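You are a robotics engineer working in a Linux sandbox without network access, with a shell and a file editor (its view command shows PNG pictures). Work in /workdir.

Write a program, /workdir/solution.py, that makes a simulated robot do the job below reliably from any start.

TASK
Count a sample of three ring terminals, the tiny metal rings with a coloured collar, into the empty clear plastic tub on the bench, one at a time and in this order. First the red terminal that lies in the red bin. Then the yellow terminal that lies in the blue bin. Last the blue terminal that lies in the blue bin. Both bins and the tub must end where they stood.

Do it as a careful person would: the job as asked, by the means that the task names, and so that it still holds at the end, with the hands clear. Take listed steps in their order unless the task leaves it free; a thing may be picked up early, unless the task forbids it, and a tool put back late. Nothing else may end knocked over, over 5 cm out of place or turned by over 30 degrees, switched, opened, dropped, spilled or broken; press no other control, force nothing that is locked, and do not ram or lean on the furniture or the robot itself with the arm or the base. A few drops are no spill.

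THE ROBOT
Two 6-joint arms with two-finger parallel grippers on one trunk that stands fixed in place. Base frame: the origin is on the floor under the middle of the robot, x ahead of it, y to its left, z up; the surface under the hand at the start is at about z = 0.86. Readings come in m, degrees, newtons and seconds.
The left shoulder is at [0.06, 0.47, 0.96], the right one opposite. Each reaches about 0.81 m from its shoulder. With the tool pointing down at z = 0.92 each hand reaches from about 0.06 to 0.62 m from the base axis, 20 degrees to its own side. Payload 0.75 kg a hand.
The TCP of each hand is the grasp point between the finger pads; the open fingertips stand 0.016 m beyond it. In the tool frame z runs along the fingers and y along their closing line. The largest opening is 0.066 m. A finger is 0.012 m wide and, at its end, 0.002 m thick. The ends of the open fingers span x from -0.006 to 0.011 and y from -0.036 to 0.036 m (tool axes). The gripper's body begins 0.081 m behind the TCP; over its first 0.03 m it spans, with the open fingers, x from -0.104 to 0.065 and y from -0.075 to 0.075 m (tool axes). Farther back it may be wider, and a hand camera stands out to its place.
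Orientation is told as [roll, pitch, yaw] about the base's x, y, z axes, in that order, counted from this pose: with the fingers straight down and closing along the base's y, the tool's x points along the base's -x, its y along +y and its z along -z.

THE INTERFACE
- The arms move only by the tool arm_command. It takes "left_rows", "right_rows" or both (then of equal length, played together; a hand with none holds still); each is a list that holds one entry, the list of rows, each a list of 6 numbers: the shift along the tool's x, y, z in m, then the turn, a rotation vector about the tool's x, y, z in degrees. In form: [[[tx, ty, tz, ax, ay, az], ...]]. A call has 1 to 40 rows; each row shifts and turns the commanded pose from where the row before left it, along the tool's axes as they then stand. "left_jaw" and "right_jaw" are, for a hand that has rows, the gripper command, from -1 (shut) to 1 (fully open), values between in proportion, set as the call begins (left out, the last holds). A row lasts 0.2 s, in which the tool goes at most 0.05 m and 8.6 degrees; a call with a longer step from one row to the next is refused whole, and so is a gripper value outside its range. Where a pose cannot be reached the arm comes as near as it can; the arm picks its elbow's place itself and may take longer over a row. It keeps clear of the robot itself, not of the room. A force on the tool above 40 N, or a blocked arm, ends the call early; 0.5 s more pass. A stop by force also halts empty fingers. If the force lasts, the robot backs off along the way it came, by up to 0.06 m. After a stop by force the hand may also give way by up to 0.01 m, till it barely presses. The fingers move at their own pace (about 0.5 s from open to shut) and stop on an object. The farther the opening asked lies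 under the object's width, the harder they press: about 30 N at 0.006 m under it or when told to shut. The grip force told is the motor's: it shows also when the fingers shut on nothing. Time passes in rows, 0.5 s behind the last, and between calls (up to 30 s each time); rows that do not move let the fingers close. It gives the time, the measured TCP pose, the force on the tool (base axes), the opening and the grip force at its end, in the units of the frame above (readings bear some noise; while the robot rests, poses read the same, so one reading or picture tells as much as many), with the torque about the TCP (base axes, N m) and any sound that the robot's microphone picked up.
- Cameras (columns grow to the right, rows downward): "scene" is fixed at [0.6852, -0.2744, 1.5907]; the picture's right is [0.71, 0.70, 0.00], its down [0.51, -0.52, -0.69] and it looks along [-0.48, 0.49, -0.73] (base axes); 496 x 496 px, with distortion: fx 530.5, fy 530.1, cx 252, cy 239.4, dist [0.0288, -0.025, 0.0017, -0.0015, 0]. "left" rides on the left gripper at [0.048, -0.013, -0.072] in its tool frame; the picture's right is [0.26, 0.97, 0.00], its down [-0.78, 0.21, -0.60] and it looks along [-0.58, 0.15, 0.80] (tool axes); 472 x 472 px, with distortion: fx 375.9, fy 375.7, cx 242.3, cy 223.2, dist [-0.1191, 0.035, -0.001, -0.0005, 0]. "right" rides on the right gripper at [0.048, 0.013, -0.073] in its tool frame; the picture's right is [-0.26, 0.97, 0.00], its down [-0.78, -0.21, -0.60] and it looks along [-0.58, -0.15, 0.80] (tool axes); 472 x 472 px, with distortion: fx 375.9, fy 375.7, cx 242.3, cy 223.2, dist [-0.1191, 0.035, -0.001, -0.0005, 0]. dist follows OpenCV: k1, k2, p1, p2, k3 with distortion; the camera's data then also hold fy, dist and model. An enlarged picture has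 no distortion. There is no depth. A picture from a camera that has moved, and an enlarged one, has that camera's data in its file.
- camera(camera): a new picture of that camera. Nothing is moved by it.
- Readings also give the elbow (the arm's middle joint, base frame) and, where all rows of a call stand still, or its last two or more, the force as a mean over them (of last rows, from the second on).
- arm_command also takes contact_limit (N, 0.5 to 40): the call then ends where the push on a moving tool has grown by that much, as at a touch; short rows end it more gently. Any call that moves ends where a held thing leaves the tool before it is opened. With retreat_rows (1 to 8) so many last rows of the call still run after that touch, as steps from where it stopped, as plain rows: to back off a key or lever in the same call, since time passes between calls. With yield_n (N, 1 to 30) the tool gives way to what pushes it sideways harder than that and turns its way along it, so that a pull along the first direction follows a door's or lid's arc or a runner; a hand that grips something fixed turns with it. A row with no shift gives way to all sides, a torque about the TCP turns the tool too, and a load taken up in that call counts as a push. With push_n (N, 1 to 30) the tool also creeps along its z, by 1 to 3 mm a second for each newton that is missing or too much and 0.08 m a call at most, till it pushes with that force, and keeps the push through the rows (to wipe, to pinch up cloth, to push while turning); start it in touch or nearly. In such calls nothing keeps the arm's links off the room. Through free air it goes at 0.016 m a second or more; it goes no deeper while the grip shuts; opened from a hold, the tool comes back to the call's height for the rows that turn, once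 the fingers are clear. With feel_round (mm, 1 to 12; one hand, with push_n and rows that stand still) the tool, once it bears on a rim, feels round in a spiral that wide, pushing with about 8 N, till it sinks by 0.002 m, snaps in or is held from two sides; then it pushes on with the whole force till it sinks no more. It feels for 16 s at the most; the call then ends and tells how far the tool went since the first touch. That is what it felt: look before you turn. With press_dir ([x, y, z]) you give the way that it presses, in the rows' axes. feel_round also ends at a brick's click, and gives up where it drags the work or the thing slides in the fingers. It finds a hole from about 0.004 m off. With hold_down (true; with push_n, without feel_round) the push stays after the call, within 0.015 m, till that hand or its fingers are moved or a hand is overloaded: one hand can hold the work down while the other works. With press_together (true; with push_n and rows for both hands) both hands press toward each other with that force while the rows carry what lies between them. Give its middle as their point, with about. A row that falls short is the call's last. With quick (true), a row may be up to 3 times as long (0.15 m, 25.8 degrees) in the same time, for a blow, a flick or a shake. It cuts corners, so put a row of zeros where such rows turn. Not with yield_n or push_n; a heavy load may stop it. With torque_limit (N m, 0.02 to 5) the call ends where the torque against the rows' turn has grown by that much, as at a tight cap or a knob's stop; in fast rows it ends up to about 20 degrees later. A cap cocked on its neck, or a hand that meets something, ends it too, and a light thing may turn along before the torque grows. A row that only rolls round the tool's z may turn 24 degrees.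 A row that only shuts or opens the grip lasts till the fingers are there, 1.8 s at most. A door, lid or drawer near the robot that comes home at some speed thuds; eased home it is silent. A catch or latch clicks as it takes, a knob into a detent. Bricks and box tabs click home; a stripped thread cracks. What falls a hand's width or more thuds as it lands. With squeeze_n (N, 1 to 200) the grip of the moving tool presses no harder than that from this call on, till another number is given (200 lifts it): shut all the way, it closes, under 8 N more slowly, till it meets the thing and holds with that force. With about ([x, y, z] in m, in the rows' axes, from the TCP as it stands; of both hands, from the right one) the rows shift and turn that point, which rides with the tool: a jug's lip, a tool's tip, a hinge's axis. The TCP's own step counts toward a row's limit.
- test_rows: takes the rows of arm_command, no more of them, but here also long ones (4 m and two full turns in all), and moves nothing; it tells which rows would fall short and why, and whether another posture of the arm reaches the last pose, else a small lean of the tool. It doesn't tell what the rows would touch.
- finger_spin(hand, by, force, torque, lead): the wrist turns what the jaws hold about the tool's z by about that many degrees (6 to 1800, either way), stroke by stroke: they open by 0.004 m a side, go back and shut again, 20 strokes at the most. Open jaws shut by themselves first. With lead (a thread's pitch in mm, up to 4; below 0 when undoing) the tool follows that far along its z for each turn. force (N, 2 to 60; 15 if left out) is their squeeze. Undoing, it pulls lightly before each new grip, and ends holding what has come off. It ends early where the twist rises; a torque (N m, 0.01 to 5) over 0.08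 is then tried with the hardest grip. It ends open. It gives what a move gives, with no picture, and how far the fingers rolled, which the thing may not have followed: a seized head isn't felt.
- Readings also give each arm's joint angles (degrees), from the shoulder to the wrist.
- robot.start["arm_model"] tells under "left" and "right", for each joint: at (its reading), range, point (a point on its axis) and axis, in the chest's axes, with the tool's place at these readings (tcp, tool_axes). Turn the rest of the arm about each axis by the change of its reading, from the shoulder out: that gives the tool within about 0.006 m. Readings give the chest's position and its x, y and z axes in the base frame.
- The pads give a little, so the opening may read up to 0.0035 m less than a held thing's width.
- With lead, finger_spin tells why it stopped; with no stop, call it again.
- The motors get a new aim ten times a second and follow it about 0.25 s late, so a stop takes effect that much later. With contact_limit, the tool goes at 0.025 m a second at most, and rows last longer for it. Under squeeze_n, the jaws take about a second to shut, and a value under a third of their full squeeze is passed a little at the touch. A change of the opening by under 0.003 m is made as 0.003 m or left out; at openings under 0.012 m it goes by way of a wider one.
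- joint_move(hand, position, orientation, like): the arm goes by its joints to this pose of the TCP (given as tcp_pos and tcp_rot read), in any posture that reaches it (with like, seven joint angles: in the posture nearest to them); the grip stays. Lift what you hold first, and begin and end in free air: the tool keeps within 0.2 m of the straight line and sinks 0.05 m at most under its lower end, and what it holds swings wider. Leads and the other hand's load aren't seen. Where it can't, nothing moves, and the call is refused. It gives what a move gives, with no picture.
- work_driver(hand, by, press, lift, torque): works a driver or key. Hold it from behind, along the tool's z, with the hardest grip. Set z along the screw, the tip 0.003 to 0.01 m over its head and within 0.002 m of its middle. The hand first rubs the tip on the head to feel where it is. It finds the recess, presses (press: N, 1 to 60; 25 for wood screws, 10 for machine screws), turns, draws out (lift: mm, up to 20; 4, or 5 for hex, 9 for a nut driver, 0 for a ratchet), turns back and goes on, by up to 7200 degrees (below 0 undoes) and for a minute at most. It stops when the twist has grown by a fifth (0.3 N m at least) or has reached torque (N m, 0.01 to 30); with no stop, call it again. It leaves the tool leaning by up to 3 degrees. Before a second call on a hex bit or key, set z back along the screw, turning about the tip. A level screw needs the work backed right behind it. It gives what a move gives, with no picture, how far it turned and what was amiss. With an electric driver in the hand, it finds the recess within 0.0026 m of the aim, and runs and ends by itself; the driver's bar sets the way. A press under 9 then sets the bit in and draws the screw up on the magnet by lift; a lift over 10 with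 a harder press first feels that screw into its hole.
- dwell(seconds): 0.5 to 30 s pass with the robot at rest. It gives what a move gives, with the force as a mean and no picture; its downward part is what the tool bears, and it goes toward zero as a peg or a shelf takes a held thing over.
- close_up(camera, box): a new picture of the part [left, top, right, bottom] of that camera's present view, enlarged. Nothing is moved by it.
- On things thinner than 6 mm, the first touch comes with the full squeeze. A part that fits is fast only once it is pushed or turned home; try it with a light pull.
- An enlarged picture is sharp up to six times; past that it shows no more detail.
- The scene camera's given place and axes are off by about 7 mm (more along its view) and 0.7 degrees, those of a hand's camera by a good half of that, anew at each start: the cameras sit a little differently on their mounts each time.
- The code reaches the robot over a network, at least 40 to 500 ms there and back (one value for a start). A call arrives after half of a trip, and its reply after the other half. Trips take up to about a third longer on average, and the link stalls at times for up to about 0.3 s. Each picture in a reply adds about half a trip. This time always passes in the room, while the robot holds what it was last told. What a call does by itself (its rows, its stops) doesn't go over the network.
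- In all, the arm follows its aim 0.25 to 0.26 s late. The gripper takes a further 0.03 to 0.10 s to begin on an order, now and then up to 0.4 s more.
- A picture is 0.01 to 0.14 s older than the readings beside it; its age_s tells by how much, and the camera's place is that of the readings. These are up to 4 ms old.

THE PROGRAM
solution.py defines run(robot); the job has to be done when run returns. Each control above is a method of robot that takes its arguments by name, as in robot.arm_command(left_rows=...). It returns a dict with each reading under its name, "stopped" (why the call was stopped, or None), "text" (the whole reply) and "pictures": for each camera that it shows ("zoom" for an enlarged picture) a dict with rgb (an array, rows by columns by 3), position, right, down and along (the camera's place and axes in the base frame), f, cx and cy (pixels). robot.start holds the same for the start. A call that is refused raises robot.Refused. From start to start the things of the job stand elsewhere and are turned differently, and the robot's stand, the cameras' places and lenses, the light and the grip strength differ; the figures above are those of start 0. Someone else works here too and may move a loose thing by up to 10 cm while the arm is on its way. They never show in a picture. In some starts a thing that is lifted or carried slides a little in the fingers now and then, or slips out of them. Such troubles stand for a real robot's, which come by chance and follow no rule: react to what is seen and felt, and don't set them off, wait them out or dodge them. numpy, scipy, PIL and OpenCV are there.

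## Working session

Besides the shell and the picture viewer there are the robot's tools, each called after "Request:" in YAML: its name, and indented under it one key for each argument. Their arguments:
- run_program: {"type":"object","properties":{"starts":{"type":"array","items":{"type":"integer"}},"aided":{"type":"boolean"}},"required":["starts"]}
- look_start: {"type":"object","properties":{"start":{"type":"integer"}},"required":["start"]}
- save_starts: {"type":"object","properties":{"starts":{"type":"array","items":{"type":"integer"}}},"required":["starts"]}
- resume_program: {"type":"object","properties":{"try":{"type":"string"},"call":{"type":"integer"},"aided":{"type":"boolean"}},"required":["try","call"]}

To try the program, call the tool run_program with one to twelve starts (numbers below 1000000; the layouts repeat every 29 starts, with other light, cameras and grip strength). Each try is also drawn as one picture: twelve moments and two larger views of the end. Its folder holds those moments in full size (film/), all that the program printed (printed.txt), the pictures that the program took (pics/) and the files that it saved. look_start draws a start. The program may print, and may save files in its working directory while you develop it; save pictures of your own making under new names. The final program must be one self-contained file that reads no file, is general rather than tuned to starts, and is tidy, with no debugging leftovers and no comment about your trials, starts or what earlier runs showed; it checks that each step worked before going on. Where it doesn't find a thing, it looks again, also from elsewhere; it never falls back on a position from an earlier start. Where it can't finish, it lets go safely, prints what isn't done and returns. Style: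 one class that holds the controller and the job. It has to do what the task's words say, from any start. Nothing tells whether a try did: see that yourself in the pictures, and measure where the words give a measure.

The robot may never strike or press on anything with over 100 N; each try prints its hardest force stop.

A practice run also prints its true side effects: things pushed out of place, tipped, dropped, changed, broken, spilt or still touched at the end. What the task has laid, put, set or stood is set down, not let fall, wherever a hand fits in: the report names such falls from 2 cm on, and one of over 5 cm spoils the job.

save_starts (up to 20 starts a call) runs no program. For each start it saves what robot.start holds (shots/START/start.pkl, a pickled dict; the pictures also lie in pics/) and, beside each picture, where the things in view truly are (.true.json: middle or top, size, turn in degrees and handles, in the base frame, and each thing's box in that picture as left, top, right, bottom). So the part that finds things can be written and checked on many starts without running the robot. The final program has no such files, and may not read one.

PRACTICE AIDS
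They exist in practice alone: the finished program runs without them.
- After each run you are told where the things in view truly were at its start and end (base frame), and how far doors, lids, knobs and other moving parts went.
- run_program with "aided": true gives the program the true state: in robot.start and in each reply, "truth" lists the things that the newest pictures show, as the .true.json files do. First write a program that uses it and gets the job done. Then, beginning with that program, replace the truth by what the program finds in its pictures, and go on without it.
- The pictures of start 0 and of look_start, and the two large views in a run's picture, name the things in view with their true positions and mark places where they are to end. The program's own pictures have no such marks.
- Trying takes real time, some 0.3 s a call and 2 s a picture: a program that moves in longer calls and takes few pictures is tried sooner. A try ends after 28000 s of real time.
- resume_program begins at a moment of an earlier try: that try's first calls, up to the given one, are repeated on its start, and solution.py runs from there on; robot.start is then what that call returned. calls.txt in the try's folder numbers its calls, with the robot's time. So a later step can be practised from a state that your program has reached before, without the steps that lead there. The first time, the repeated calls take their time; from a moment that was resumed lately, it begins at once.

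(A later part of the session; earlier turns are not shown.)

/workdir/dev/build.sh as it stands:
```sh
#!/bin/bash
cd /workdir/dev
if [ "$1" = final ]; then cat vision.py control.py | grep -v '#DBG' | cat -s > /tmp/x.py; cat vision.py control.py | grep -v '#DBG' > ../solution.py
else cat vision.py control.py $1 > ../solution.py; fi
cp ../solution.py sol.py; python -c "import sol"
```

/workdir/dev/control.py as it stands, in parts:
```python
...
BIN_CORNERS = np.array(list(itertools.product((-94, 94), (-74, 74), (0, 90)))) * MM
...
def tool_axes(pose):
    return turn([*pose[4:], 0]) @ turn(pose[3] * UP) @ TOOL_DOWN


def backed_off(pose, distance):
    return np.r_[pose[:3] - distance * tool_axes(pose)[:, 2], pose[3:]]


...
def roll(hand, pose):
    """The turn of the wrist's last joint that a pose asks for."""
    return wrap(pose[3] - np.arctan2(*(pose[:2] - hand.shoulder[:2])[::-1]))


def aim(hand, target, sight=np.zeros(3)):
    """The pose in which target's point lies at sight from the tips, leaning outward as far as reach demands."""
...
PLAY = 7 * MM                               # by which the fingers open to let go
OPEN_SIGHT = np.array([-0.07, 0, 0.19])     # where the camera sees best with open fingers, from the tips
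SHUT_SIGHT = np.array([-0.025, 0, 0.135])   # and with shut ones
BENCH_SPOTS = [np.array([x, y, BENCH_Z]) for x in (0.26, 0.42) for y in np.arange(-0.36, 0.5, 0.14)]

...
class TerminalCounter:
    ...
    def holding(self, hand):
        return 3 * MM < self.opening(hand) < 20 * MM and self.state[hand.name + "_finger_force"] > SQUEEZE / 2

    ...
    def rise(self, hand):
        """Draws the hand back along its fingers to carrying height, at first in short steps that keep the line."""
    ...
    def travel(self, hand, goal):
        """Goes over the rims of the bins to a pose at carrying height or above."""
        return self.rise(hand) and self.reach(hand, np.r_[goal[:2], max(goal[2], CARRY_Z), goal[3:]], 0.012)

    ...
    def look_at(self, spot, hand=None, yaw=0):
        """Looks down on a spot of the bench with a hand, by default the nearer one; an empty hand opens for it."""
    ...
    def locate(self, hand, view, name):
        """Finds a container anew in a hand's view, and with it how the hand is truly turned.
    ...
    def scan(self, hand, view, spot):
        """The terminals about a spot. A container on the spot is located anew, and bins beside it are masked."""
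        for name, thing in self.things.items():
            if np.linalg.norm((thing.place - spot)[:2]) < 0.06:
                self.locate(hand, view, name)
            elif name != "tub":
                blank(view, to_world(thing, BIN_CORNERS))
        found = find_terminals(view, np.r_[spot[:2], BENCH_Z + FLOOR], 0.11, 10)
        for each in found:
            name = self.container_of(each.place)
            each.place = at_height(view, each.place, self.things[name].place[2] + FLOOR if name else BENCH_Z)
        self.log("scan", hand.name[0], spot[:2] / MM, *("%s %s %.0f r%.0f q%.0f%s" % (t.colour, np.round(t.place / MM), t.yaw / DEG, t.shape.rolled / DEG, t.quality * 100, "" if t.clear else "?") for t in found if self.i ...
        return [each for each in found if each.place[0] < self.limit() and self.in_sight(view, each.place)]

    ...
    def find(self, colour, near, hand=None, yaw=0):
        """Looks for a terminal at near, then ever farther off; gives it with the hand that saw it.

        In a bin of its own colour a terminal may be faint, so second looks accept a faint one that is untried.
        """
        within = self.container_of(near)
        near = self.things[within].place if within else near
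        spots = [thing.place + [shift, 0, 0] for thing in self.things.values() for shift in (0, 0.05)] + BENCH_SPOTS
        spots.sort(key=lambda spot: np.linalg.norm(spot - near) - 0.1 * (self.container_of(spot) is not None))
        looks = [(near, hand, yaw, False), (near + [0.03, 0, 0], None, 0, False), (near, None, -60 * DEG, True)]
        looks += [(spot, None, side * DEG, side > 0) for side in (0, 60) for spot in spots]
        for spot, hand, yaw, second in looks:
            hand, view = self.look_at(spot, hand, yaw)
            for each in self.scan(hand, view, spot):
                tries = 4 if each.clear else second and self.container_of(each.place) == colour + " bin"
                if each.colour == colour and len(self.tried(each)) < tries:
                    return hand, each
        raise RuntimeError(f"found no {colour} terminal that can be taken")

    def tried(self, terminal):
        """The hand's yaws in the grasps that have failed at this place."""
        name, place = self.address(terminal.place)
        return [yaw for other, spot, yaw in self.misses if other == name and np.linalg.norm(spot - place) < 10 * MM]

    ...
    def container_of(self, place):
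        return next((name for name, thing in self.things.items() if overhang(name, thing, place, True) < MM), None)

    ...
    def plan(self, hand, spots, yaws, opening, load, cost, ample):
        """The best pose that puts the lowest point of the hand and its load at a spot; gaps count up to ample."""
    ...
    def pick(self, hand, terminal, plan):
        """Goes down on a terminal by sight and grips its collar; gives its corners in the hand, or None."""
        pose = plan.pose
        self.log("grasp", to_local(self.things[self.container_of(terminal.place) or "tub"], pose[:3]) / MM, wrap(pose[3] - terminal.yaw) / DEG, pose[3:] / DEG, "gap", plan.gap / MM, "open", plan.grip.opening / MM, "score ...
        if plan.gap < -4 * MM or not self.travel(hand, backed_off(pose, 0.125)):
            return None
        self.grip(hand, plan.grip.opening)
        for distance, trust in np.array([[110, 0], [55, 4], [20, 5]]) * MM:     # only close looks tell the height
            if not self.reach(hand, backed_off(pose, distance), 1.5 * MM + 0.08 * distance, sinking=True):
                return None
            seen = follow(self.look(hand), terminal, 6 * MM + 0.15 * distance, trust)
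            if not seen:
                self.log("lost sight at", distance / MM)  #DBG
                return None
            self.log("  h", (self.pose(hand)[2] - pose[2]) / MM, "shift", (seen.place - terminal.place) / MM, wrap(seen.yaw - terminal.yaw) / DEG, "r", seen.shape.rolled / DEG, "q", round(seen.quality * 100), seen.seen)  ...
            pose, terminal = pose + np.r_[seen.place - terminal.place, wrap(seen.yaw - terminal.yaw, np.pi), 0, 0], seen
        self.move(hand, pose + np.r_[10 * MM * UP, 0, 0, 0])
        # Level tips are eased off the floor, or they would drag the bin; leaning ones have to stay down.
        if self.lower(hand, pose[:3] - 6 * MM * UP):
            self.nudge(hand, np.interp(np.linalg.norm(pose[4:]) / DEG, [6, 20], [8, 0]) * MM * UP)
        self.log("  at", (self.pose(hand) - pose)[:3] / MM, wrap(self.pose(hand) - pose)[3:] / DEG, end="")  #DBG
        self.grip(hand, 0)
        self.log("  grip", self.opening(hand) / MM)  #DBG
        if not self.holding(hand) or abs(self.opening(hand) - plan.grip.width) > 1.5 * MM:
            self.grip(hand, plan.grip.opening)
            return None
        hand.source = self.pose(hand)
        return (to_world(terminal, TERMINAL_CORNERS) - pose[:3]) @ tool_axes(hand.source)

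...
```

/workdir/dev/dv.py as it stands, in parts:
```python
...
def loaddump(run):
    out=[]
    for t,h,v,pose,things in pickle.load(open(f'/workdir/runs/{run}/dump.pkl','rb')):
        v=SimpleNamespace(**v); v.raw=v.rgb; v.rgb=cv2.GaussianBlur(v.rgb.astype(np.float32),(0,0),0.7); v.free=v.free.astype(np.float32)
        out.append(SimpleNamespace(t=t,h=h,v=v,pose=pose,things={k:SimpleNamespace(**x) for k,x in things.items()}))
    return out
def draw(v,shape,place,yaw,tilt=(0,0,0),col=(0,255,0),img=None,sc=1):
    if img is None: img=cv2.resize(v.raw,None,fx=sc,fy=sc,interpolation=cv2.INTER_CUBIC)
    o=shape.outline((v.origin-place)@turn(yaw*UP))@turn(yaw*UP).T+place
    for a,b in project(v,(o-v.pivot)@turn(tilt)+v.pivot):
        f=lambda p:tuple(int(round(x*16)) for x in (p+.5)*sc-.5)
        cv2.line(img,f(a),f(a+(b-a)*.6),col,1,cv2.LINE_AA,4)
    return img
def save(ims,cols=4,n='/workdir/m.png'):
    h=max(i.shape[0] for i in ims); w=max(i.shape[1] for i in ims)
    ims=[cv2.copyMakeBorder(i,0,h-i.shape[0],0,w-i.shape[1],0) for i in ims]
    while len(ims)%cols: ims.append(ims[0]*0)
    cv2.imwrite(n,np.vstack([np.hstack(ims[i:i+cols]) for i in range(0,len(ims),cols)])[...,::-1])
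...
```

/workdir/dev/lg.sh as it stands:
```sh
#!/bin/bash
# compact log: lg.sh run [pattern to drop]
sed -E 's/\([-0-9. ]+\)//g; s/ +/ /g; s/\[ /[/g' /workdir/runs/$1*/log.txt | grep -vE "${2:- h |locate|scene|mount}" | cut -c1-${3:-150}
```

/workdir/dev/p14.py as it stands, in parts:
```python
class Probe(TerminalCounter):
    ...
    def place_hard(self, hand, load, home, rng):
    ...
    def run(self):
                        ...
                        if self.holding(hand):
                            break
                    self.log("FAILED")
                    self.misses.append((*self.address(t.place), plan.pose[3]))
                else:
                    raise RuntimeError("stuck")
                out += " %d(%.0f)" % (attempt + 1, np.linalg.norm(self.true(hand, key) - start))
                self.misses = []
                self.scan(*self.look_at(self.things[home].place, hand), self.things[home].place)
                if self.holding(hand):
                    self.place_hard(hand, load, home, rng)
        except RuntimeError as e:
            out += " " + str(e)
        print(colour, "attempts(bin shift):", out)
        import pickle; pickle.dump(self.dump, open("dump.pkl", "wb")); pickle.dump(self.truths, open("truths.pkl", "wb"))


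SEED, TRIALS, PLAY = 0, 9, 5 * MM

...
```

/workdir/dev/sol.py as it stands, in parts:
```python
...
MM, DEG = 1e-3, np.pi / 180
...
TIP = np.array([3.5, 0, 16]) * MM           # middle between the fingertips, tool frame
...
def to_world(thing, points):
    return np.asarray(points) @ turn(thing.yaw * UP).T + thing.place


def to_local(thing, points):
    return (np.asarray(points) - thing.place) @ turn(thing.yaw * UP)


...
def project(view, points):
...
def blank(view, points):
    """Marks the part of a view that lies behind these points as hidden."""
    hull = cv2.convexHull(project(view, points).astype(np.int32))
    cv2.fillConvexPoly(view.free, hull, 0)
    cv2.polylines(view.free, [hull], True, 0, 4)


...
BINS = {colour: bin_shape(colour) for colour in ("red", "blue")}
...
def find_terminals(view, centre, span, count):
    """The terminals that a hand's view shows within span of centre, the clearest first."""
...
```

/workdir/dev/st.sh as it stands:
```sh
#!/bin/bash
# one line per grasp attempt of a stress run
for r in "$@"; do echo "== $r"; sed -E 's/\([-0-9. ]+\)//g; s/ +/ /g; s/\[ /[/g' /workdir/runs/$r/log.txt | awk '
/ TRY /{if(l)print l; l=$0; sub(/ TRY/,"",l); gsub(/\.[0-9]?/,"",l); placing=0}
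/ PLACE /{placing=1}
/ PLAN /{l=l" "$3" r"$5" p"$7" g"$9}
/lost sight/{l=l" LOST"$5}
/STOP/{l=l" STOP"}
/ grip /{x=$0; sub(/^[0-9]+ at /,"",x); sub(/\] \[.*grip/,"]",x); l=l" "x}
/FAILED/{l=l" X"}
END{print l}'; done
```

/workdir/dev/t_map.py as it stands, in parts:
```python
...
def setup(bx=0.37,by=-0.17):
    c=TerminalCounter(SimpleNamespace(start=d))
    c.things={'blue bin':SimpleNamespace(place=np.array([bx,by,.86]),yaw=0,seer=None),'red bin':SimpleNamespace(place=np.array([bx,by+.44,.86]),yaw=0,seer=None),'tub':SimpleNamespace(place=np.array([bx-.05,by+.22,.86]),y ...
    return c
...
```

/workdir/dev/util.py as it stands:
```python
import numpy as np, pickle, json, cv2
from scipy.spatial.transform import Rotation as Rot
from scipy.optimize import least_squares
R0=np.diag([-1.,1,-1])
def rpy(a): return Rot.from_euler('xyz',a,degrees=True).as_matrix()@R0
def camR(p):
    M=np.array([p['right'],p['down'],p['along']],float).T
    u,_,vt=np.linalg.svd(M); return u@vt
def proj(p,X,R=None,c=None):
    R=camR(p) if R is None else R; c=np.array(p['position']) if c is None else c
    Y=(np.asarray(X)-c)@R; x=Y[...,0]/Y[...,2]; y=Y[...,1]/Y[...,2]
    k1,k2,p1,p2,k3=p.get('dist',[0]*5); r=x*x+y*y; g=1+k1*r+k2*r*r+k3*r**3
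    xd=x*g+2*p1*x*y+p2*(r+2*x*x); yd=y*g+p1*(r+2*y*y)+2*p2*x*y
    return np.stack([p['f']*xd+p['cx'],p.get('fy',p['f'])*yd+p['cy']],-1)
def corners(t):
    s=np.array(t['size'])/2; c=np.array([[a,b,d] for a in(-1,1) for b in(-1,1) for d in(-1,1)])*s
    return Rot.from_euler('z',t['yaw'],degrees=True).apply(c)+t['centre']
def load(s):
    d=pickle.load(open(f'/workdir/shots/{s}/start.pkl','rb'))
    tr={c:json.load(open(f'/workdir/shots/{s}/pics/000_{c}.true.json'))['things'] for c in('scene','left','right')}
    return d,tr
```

```bash
cd /workdir/dev; ./st.sh 033_start5 033_start9 033_start10 033_start11
```

```text
== 033_start5
24 0 0 [-7 -0] 2 r0 bin [0 0] A18 r0 p0 g12 LOST20.0 X
49 0 1 [-59 35] -8 r0 bin [0 0] A13 r9 p12 g10 [-0.4 0. -2.4] 6.3
115 1 0 [-79 46] 2 r0 bin [0 0] A13 r15 p25 g4 [-0.1 -0.4 -0.2] 5.9
219 2 0 [-22 52] -82 r138 bin [0 0] A18 r2 p21 g10 [1.1 1. -2.3] 5.9 STOP
307 3 0 [74 35] -91 r138 bin [0 0] A13 r23 p7 g-1 LOST55.0 X
338 3 1 [33 -33] -11 r0 bin [3 0] A13 r8 p12 g10 [2. -1.9 -0.2] 5.9
404 4 0 [33 48] 17 r0 bin [0 0] A13 r5 p36 g5 [1. -0.1 -1.2] 5.9
== 033_start9
34 0 0 [-8 -20] -0 r0 bin [0 0] A18 r0 p0 g12 [-0.8 -1.4 -0.3] 6.1
108 1 0 [-77 -26] 84 r0 bin [0 0] L27 r5 p20 g1 [-0.5 0.2 1.3] 15.6
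199 2 0 [40 51] 3 r0 bin [0 0] L27 r4 p18 g5 [1.3 3.5 1.1] 15.6
292 3 0 [-82 19] -92 r0 bin [0 0] L27 r4 p18 g-5 X
326 3 1 [-82 19] -92 r0 bin [0 0] L27 r5 p23 g-5 X
362 3 2 [-84 19] -93 r0 bin [0 0] L27 r6 p20 g-5 X
380 3 3 [-81 21] -91 r0 bin [0 0] L27 r6 p23 g-3 [-1. 2.2 -0.4] 15.8
470 4 0 [47 38] -5 r0 bin [0 0] A13 r9 p19 g9 [4.7 3.7 -1.9] 6.1
541 5 0 [-76 17] 12 r0 bin [0 0] A18 r4 p14 g4 [-0.3 0.5 2. ] 6.0
607 6 0 [54 -46] 0 r0 bin [0 0] A13 r16 p9 g6 [0.5 -0.3 -1. ] 6.2
679 7 0 [56 48] -14 r0 bin [0 0] A13 r12 p27 g4 STOP 713 grip 0.0 X
724 7 1 [55 63] -12 r0 bin [0 0] A13 r19 p26 g-3 [4.2 3.4 -0.3] 5.9
804 8 0 [54 -50] 79 r0 bin [0 0] A13 r9 p15 g4 [0.9 -0.4 0.1] 6.2
== 033_start10
35 0 0 [-8 -20] -0 r0 bin [0 0] A18 r0 p0 g12 [-1.6 -1.8 -0.5] 6.3
119 1 0 [-23 -51] 26 r0 bin [0 0] L27 r3 p30 g3 LOST55.0 X
151 1 1 [39 -18] 27 r0 bin [0 0] A18 r4 p8 g9 [1.9 0.8 -1.9] 6.0
242 2 0 [70 43] 86 r0 bin [0 0] A13 r18 p30 g3 [3.9 5.6 0.6] 5.7
327 3 0 [-63 36] 22 r0 bin [0 0] A13 r11 p10 g9 [-0.3 0.9 2.9] 6.3
408 4 0 [-76 -47] 13 r0 bin [0 0] A13 r11 p24 g4 [1.7 3.7 -2.6] 6.0
518 5 0 [-79 -52] 87 r0 bin [0 0] A13 r20 p32 g1 STOP STOP STOP [1.5 2. -4.4] 6.3
622 6 0 [49 18] -1 r138 bin [0 0] A18 r3 p9 g10 [0.5 -0.3 -2.2] 6.3
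696 7 0 [58 -39] -66 r138 bin [0 0] A13 r11 p28 g6 [1.4 -0.1 -1.1] 6.0
772 8 0 [-66 -56] 26 r0 bin [0 0] A13 r15 p29 g2 [1.9 2.7 -0.2] 6.0 STOP
== 033_start11
28 0 0 [-7 -0] 2 r0 bin [0 0] A18 r0 p0 g12 [0.4 0.8 -2.2] 6.0
105 1 0 [59 -26] 22 r0 bin [0 0] A18 r5 p17 g8 [2.9 -2.2 0.2] 6.3
191 2 0 [37 61] -33 r0 bin [0 0] A13 r23 p6 g-1 [0.2 0.1 -1.1] 6.0 STOP X
248 2 1 [37 62] -8 r0 bin [0 0] L27 r4 p21 g-5 X
248 2 2 [37 62] -12 r0 bin [0 0] L27 r2 p18 g-8 X
248 2 3 [37 61] -12 r0 bin [0 0] L27 r3 p24 g-6 X
```

```bash
cd /workdir/dev; grep -h STOP ../runs/033_start*/log.txt | sed -E 's/\([-0-9. ]+\)//g; s/ +/ /g; s/\[ /[/g' | cut -c1-230; ./lg.sh 033_start5 'xxx' 170 | tail -62 | head -36
```

```text
532 STOP [-18.1 -18.8 -8.2] [342.4 -165.2 996.6] t: 532.3 left_tcp_pos: [0.2519, 0.506, 1.0819] left_tcp_rot: [0.2, -1.2, -1.0] left_force: [-0.9, -0.1, 0.3] left_torque: [0.02, 0.0, 0.02] left_gripp
533 STOP [-6.2 -6.3 -0.7] [343.2 -165.4 991.4] t: 533.3 left_tcp_pos: [0.2519, 0.506, 1.0819] left_tcp_rot: [0.2, -1.2, -1.0] left_force: [-0.6, 0.2, -0.4] left_torque: [0.04, 0.02, -0.02] left_gri
534 STOP [-9.3 -9.7 -1.9] [343. -166.1 988.1] t: 534.4 left_tcp_pos: [0.2519, 0.506, 1.0819] left_tcp_rot: [0.2, -1.2, -1.0] left_force: [-1.2, -0.6, -0.2] left_torque: [0.01, 0.05, 0.01] left_gri
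846 STOP [-5.1 -6.5 -4.9] [308.8 -143.3 972.1] stopped in row 2 (right hand): the held thing left the tool; the commanded pose is now the 
235 STOP [-6.5 4.4 -1.7] [410.5 275.5 869.7] stopped in row 1 (left hand): the held thing left the tool; the commanded pose is now the 
283 STOP [-0.2 -1.6 1.5] [258.3 252.9 893.7] stopped in row 1 (left hand): the force on the tool passed its limit at 45 N (the readings 
711 at [4.2 4.4 3.3] [-0.5 0.9 -0.9]713 STOP [-2.3 -2.7 -0.5] [390.4 -116.2 868.4] stopped in row 2 (right hand): the held thing left the tool; the commanded pose is now the 
469 at [-2. 0.3 0.4] [-0. 0.2 0.6]
478 locate red bin l [307.5 223.1 862.2] moved [-2.2 1.3 -0.2] drift 0.0 twist [3.9 0.1 1.5] s 30 50
478 scan l [309.7 221.9]
484 locate red bin l [312.1 223. 861.8] moved [4.6 -0.1 -0.3] drift -0.2 twist [3.9 -0.1 1.7] s 23 37
484 scan l [339.7 221.9]
492 locate red bin l [309.5 220. 862.9] moved [-2.6 -3. 1. ] drift 1.7 twist [2.6 2. -0.1] s 27 48
492 scan l [309.7 221.9]
500 locate red bin l [307. 223.2 861.2] moved [-2.5 3.2 -1.7] drift -1.9 twist [3.8 0.1 1.8] s 28 45
500 scan l [309.7 221.9]
506 locate red bin l [311.6 221.7 861.4] moved [4.6 -1.5 0.2] drift 0.1 twist [3.6 0.4 1.7] s 22 35
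506 scan l [359.7 221.9]
512 locate red bin l [312.3 220.1 859.1] moved [0.6 -1.6 -2.3] drift 0.7 twist [2. -1. 1.] s 41 71
512 scan l [260. 200.]
520 locate tub l [247.5 41.3 861. ] moved [2.4 -1.8 0.6] drift 1.2 twist [3.5 -1.6 -0.1] s 31 71
520 scan l [260. 60.]
525 locate tub l [248.6 42.5 861.7] moved [1.2 1.2 0.7] drift 0.0 twist [4. -1.3 -0.2] s 35 65
525 scan l [295.1 43.1]
531 locate tub l [247.7 42.5 862. ] moved [-1. -0. 0.3] drift 0.1 twist [3.8 -2. -0.2] s 40 88
531 scan l [245.1 43.1]
538 scan l [420. 200.] red [482. 260. 860.] -84 r0 q38? red [489. 260. 860.] -83 r0 q37? red [481. 298. 860.] -83 r0 q34? red [470. 146. 860.] -85 r0 q39? red [476. 304. 
545 scan l [260. 340.]
550 scan l [420. 340.] red [490. 326. 860.] 87 r0 q43 red [502. 251. 860.] 86 r-138 q37 red [498. 333. 860.] -80 r0 q33? red [492. 262. 860.] 93 r-138 q58?
559 scan l [420. 60.]
567 scan l [260. 480.]
572 scan l [420. 480.]
582 scan r [260. -80.]
588 scan r [420. -80.]
595 scan r [260. -220.]
601 locate blue bin r [327.9 -223.3 861.1] moved [-0.9 0.6 -0. ] drift -0.2 twist [3.6 3.9 -2.4] s 32 57
601 scan r [328.8 -223.9] yellow [320. -243. 865.] -0 r0 q66 blue [320. -203. 865.] -2 r0 q53
608 locate blue bin r [326.3 -223.7 860.2] moved [-1.6 -0.4 -0.9] drift 0.2 twist [3.9 3.9 -2.5] s 20 31
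608 scan r [378.8 -223.9] yellow [317. -244. 864.] -0 r0 q75 blue [317. -204. 864.] 0 r0 q71
608 scan r [420. -220.]
621 scan r [260. -360.]
627 scan r [420. -360.] blue [524. -260. 860.] -90 r0 q34? yellow [501. -376. 860.] -159 r138 q37? yellow [472. -292. 860.] 30 r-138 q36? yellow [482. -391. 860.] -95 r13
637 locate red bin l [309.3 220. 863.5] moved [-3. -0.2 4.5] drift -1.7 twist [4. -0.9 1.4] s 29 55
```

```bash
cd /workdir/dev; python - <<'EOF'
from dv import *
L=loaddump('033_start5'); print([round(d.t) for d in L][-45:])
ims=[]
for t in (478,484,492,500,506,512,637,645):
    d=min(L,key=lambda d:abs(d.t-t)); img=d.v.raw.copy(); b=d.things['red bin']
    p=to_world(b,np.array([-76,-58,5])*MM); u=project(d.v,p).astype(int); cv2.circle(img,tuple(int(x) for x in u),25,(0,255,0),1)
    cv2.putText(img,'%.0f'%d.t,(5,465),0,0.5,(255,255,0)); ims.append(img)
save(ims)
EOF
./lg.sh 033_start5 'xxx' 200 | sed -n '/^219 TRY/,/^307 TRY/p'
```

```text
[431, 450, 478, 484, 492, 500, 506, 512, 520, 525, 531, 538, 545, 550, 559, 567, 572, 582, 588, 595, 601, 608, 608, 621, 627, 637, 642, 648, 654, 659, 664, 669, 676, 682, 688, 696, 702, 712, 718, 724, 730, 735, 741, 748, 755]
219 TRY 2 0 [-22.4 52.6] -82.9 r138 bin [0. 0.]
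219 PLAN A18 roll 2 pitch 21 gap 10
219 grasp [-22.3 51.9 6.2] -180.0 [96.7 21. 0. ] gap 9.6 open 18.0 score 3.8
239 h 106.9 shift [-7.8 -5.2 0. ] 4.9 r 138.0 q 54 48
241 h 51.3 shift [-2.7 0.7 0.1] 9.9 r 138.0 q 34 48
243 h 17.4 shift [2.7 6. -4.1] -11.6 r 138.0 q 44 43
252 at [1.1 1. -2.3] [0.1 -0.2 -0. ]254 grip 5.9
265 not located red bin [7]
265 scan l [320. 211.]
265 PLACE [-66.3 53.2] 22.8 gap 4.0
283 STOP [-0.2 -1.6 1.5] [258.3 252.9 893.7] stopped in row 1 (left hand): the force on the tool passed its limit at 45 N (the readings 
291 not located red bin []
291 scan l [320. 211.]
298 not located red bin []
298 scan l [350. 211.]
307 not located red bin []
307 scan l [320. 211.] red [371. 316. 860.] -2 r138 q29? red [395. 246. 867.] -92 r138 q31?
307 TRY 3 0 [74.9 35.1] -91.3 r138 bin [0. 0.]
```

View /workdir/m.png

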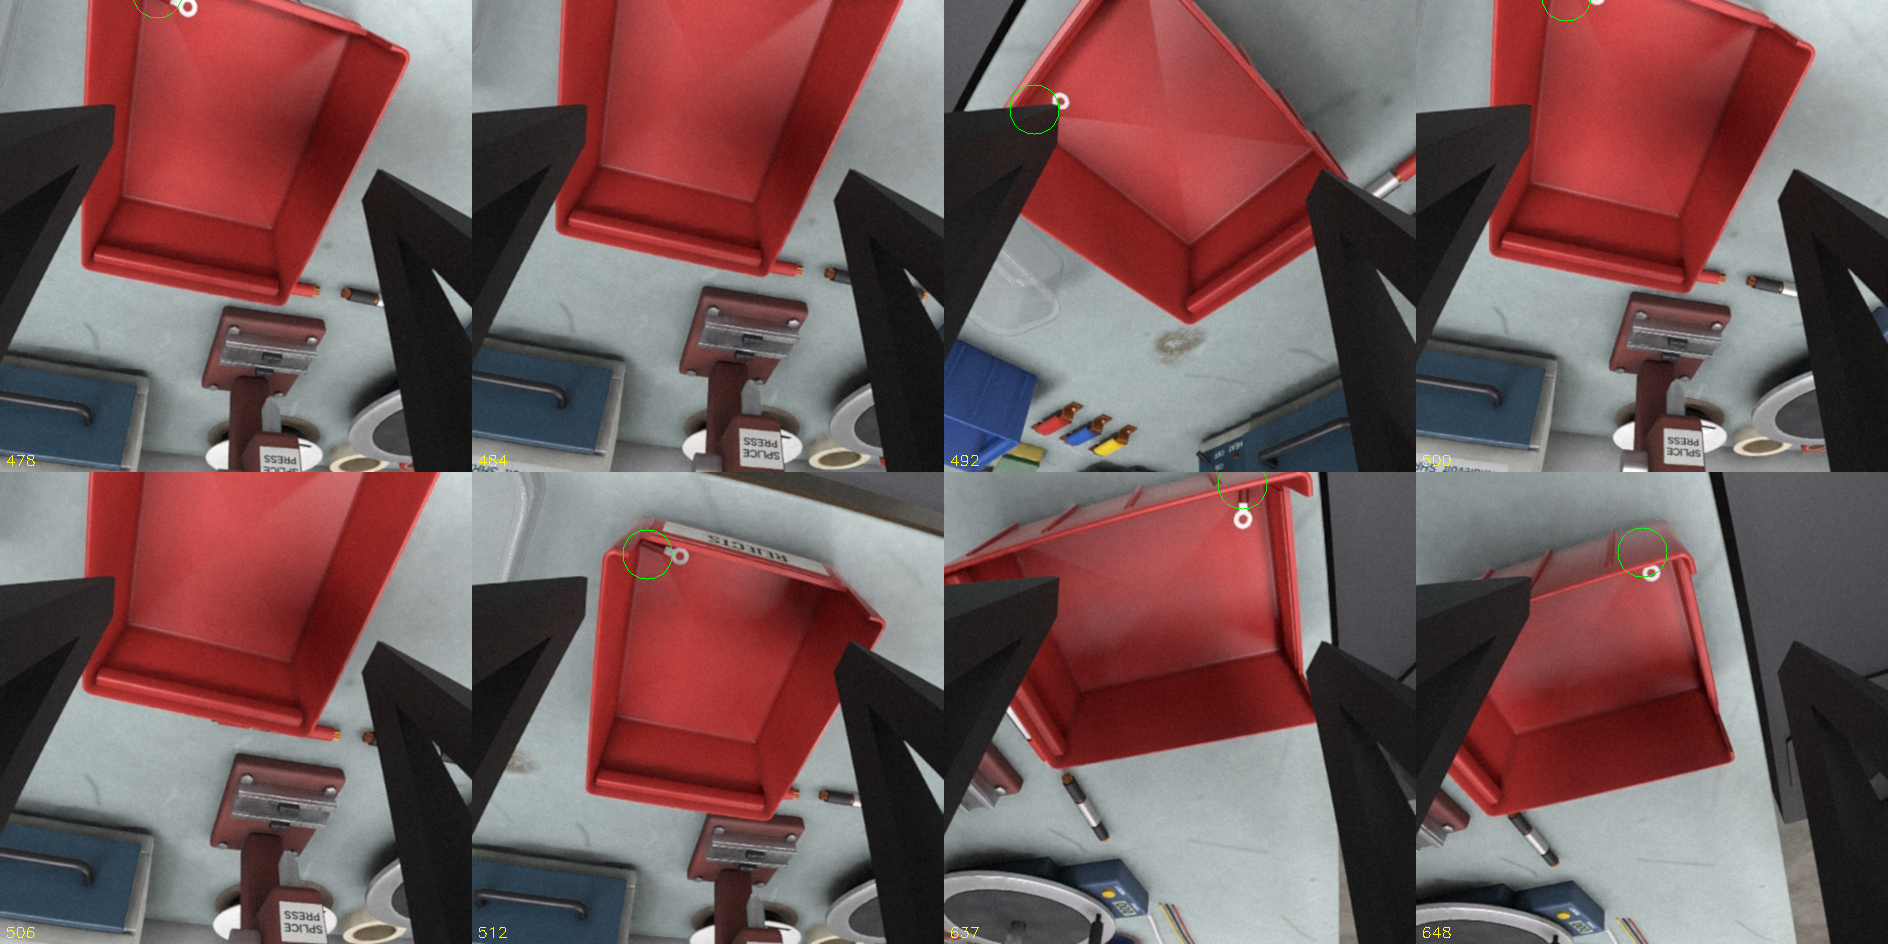

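```bash
cd /workdir/dev; python - <<'EOF'
from dv import *
L=loaddump('033_start5')
d=min(L,key=lambda d:abs(d.t-512))
for f in find_terminals(d.v,np.array([.26,.2,.864]),0.11,10): print(f.colour,f.clear,to_local(d.things['red bin'],f.place)/MM,round(f.yaw/DEG),f.quality,f.shape.rolled)
print(to_local(d.things['red bin'],d.v.origin)/MM)
ims=[]
print([round(d.t) for d in L if 150<d.t<345])
for d in [d for d in L if 160<d.t<340][:12]:
    img=d.v.raw.copy(); b=d.things['red bin']
    draw(d.v,BINS['red'],b.place,b.yaw,img=img)
    cv2.putText(img,'%.0f'%d.t,(5,465),0,0.5,(255,255,0)); ims.append(cv2.resize(img,(400,400)))
save(ims)
EOF
./lg.sh 033_start5 'xxx' 200 | sed -n '/^115 TRY/,/^219 TRY/p;/^307 TRY/,/^338 TRY/p'
```

```text
red True [-84.8 -54.9   7.4] 80 0.62782943 0.0
red True [-94.7  33.2   8.5] -97 0.3504602 0.0
red False [-89.   64.8  -0.9] 94 0.34178934 -2.4085543677521746
red False [-86.2 -31.5   0.4] -90 0.32171163 2.4085543677521746
[-158.5  -36.5  268. ]
[169, 202, 210, 219, 239, 241, 243, 265, 291, 298, 307, 327, 330, 338]
115 TRY 1 0 [-79.4 46.5] 2.5 r0 bin [0. 0.]
115 PLAN A13 roll 15 pitch 25 gap 4
115 grasp [-78.4 45.9 8.4] -180.0 [182.2 15. 26. ] gap 3.8 open 13.0 score -16.1
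142 h 100.1 shift [8.6 -2.5 0. ] -4.6 r 0.0 q 50 38
145 h 47.1 shift [-1. -1.7 -2.4] 5.0 r 0.0 q 67 48
147 h 17.2 shift [-0.1 0.1 -1.4] 0.4 r 0.0 q 72 48
155 at [-0.1 -0.4 -0.2] [0.6 0. -0.1]156 grip 5.9
169 not located red bin []
169 scan l [308.6 214. ]
169 PLACE [-20.6 58.2] -54.9 gap 0.2
190 at [1.2 -1.3 0.3] [-0.2 -1. -0.7]
202 locate red bin l [307.6 215.4 862.4] moved [-1. 1.4 0.2] drift -0.2 twist [3.8 -0.1 -0.7] s 31 51
202 scan l [308.6 214. ]
210 locate red bin l [310.6 216.5 861.6] moved [3. 1.1 -0.7] drift -0.4 twist [4. 0. -0.2] s 23 36
210 scan l [338.6 214. ] red [289. 270. 866.] -73 r0 q34?
219 locate red bin l [320. 211. 863.2] moved [9.4 -5.5 1.6] drift 0.2 twist [1.9 -0.6 -0.4] s 27 49
219 scan l [308.6 214. ] red [298. 264. 867.] -83 r138 q40?
219 TRY 2 0 [-22.4 52.6] -82.9 r138 bin [0. 0.]
307 TRY 3 0 [74.9 35.1] -91.3 r138 bin [0. 0.]
307 PLAN A13 roll 23 pitch 7 gap -1
307 grasp [74.5 33.9 8. ] -180.0 [88.3 6.2 -23.2] gap -0.6 open 13.0 score -37.4
327 h 108.8 shift [23.3 -15.7 0. ] -176.9 r -138.0 q 29 45
330 lost sight at 55.0
330 FAILED
338 locate red bin l [307. 223.9 860.7] moved [-13. 12.9 -2.5] drift -1.9 twist [3.8 0.5 1.5] s 29 49
338 scan l [320. 211.] red [340. 191. 865.] -12 r0 q60
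338 TRY 3 1 [33.2 -33.1] -11.1 r0 bin [3. 0.]
```

View /workdir/m.png

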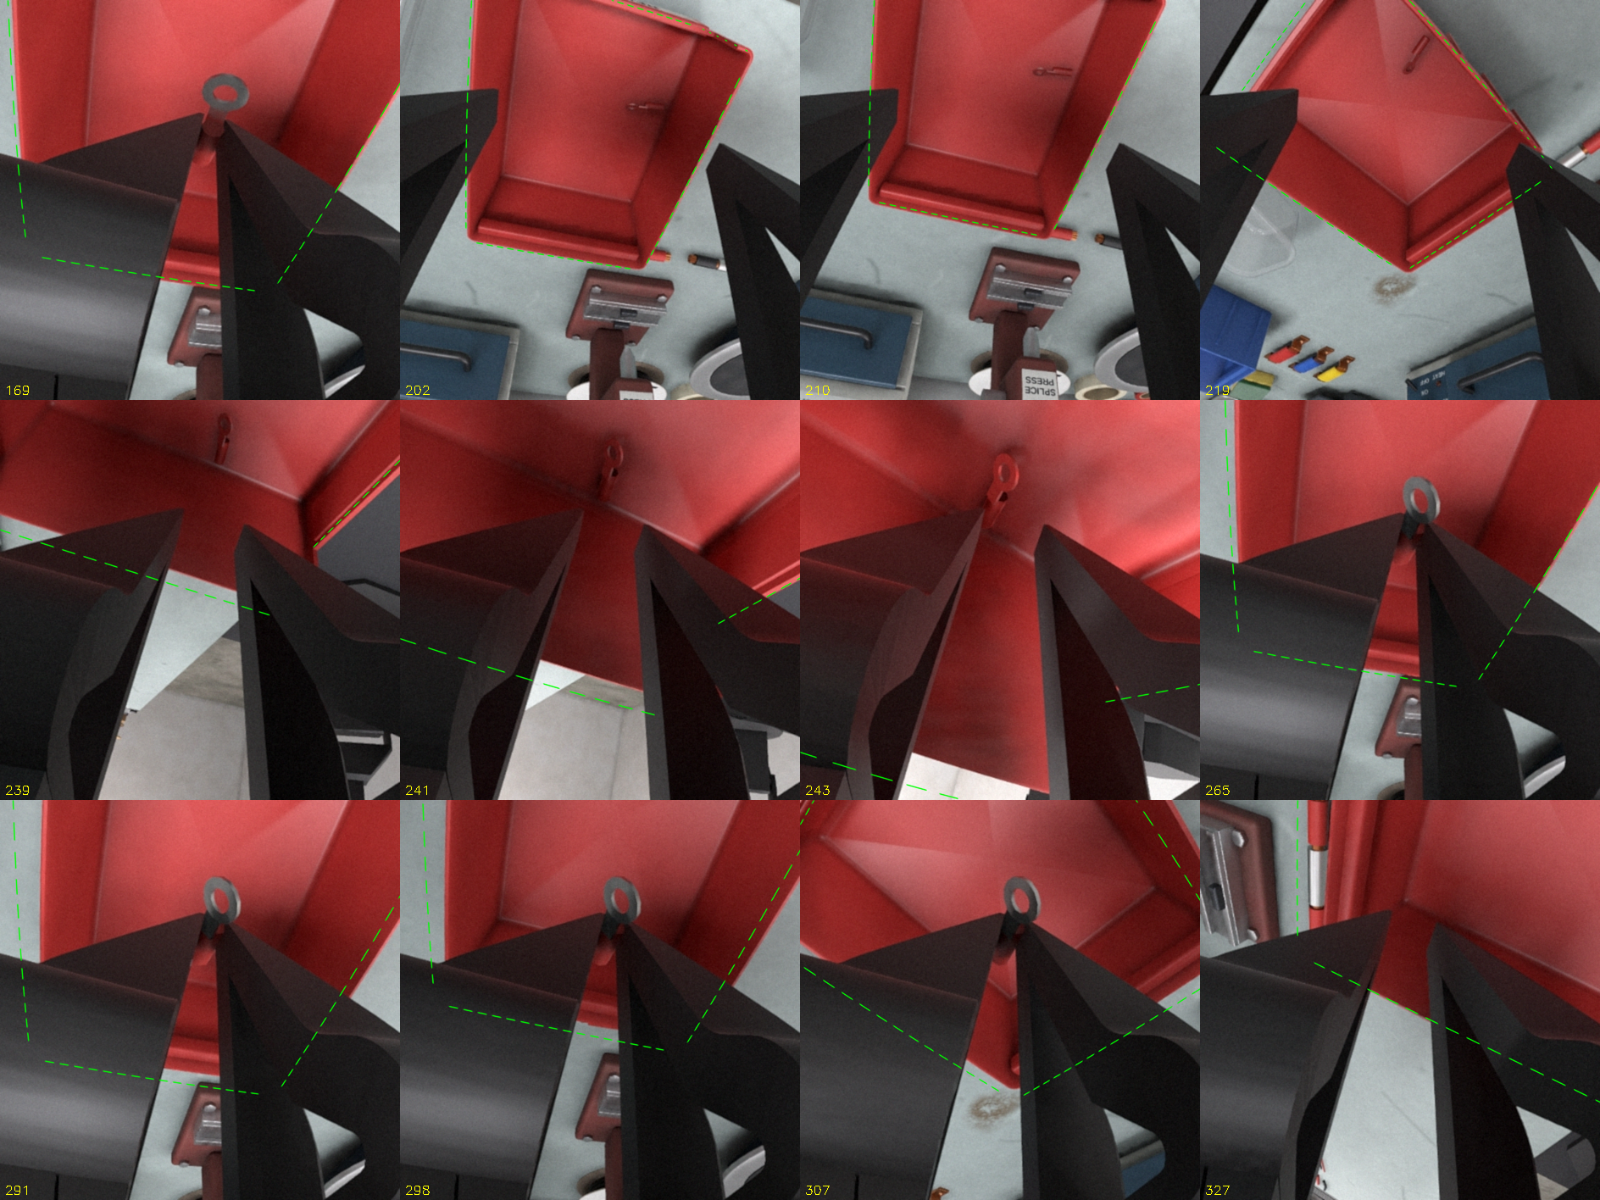

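```bash
cd /workdir/dev; python - <<'EOF'
c=open('control.py').read()
old=c[c.index("        for name, thing in self.things.items():\n            if np.linalg.norm((thing.place - spot)[:2]) < 0.06:"):c.index("        found = find_terminals(view, np.r_[spot[:2]")]
new='''        within = self.container_of(spot)
        if within:
            self.locate(hand, view, within)
        for name, thing in self.things.items():
            if name not in (within, "tub"):
                blank(view, to_world(thing, BIN_CORNERS))
'''
c=c.replace(old,new)
old=c[c.index("        spots = [thing.place + [shift, 0, 0]"):c.index("                if each.colour == colour and len(self.tried(each)) < tries:")]
new='''        places = [thing.place for thing in self.things.values()] + BENCH_SPOTS
        places.sort(key=lambda place: np.linalg.norm(place - near) - 0.1 * (self.container_of(place) is not None))
        looks = [(near, hand, yaw)] + [(near + shift, None, turned) for shift, turned in GLANCES[1:]]
        looks += [(place + shift, None, turned) for shift, turned in GLANCES[:3] for place in places]
        for count, (spot, hand, yaw) in enumerate(looks):
            hand, view = self.look_at(spot, hand, yaw)
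            for each in self.scan(hand, view, spot):
                tries = 4 if each.clear else count > 2 and self.container_of(each.place) == colour + " bin"
'''
c=c.replace(old,new)
c=c.replace("so second looks accept a faint one that is untried","so later looks accept a faint one that is untried")
c=c.replace('''BENCH_SPOTS = [''','''# Shifts of the aim and turns of the hand, by which a camera sees into every corner of a bin.
GLANCES = [(np.array([x, y, 0]) * MM, yaw * DEG)
           for x, y, yaw in ((0, 0, 0), (-40, -25, -100), (-40, 25, 100), (30, 20, 40), (30, -20, -40), (-10, 0, 0))]
BENCH_SPOTS = [''')
c=c.replace("if plan.gap < -4 * MM or not self.travel(hand, backed_off(pose, 0.125)):","if plan.gap < -8 * MM or not self.travel(hand, backed_off(pose, 0.125)):")
open('control.py','w').write(c)
p=open('p14.py').read()
p=p.replace("""                self.scan(*self.look_at(self.things[home].place, hand), self.things[home].place)
                if self.holding(hand):
                    self.place_hard(hand, load, home, rng)
""","""                while self.holding(hand):
                    self.rise(hand)
                    self.place_hard(hand, load, home, rng)
""").replace("SEED, TRIALS, PLAY = 0,","SEED, TRIALS, PLAY = 1,")
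open('p14.py','w').write(p)
EOF
./build.sh p14.py; python - <<'EOF'
import sys; sys.path.insert(0,'/workdir/dev')
from t_map import *
for bx,by in ((0.32,-0.12),(0.42,-0.12),(0.42,-0.22),(0.32,-0.22)):
    c=setup(bx,by)
    for h,n in zip(c.hands,('red bin','blue bin')):
        o=''
        for s,y in GLANCES:
            p=aim(h,np.r_[c.things[n].place+s,y,0,0],OPEN_SIGHT); cam=p[:3]+tool_axes(p)@(np.array([48,-13*h.side,-72])*MM-TIP)
            o+=' | L%2.0f roll%4.0f cam%s'%(np.linalg.norm(p[4:])/DEG,roll(h,p)/DEG,np.round(to_local(c.things[n],cam)/MM).astype(int))
        print(bx,by,n[0],o)
EOF
```

```text
0.32 -0.12 r  | L 0 roll  38 cam[-114  -13  278] | L 0 roll -75 cam[-33  90 278] | L 0 roll 140 cam[ -7 -86 278] | L 0 roll  77 cam[-49 -64 278] | L 0 roll -12 cam[-66  44 278] | L 0 roll  40 cam[-124  -13  278]
0.32 -0.12 b  | L 0 roll -61 cam[-114   13  278] | L 0 roll-159 cam[ -7  86 278] | L 0 roll  47 cam[-33 -90 278] | L 0 roll -14 cam[-66 -44 278] | L 0 roll -98 cam[-49  64 278] | L 0 roll -63 cam[-124   13  278]
0.42 -0.12 r  | L 0 roll  27 cam[-114  -13  278] | L 0 roll -82 cam[-33  90 278] | L 0 roll 130 cam[ -7 -86 278] | L 0 roll  67 cam[-49 -64 278] | L 0 roll -20 cam[-66  44 278] | L 0 roll  28 cam[-124  -13  278]
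0.42 -0.12 b  | L 0 roll -50 cam[-114   13  278] | L 4 roll-150 cam[-21  72 284] | L 0 roll  57 cam[-33 -90 278] | L 0 roll  -4 cam[-66 -44 278] | L 2 roll -88 cam[-57  57 278] | L 0 roll -51 cam[-124   13  278]
0.42 -0.22 r  | L 0 roll  41 cam[-114  -13  278] | L 0 roll -68 cam[-33  90 278] | L 0 roll 142 cam[ -7 -86 278] | L 0 roll  79 cam[-49 -64 278] | L 0 roll  -6 cam[-66  44 278] | L 0 roll  42 cam[-124  -13  278]
0.42 -0.22 b  | L 0 roll -41 cam[-114   13  278] | L 0 roll-141 cam[ -7  86 278] | L 0 roll  68 cam[-33 -90 278] | L 0 roll   6 cam[-66 -44 278] | L 0 roll -79 cam[-49  64 278] | L 0 roll -42 cam[-124   13  278]
0.32 -0.22 r  | L 0 roll  53 cam[-114  -13  278] | L 0 roll -58 cam[-33  90 278] | L 0 roll 152 cam[ -7 -86 278] | L 0 roll  89 cam[-49 -64 278] | L 0 roll   4 cam[-66  44 278] | L 0 roll  54 cam[-124  -13  278]
0.32 -0.22 b  | L 0 roll -53 cam[-114   13  278] | L 0 roll-152 cam[ -7  86 278] | L 0 roll  58 cam[-33 -90 278] | L 0 roll  -4 cam[-66 -44 278] | L 0 roll -89 cam[-49  64 278] | L 0 roll -54 cam[-124   13  278]
```

```bash
cd /workdir/dev; sed -i 's/(-40, -25, -100), (-40, 25, 100), (30, 20, 40), (30, -20, -40)/(-45, -40, -100), (-45, 40, 100), (30, 25, 40), (30, -25, -40)/' control.py; ./build.sh p14.py
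```

```text
(no output)
```

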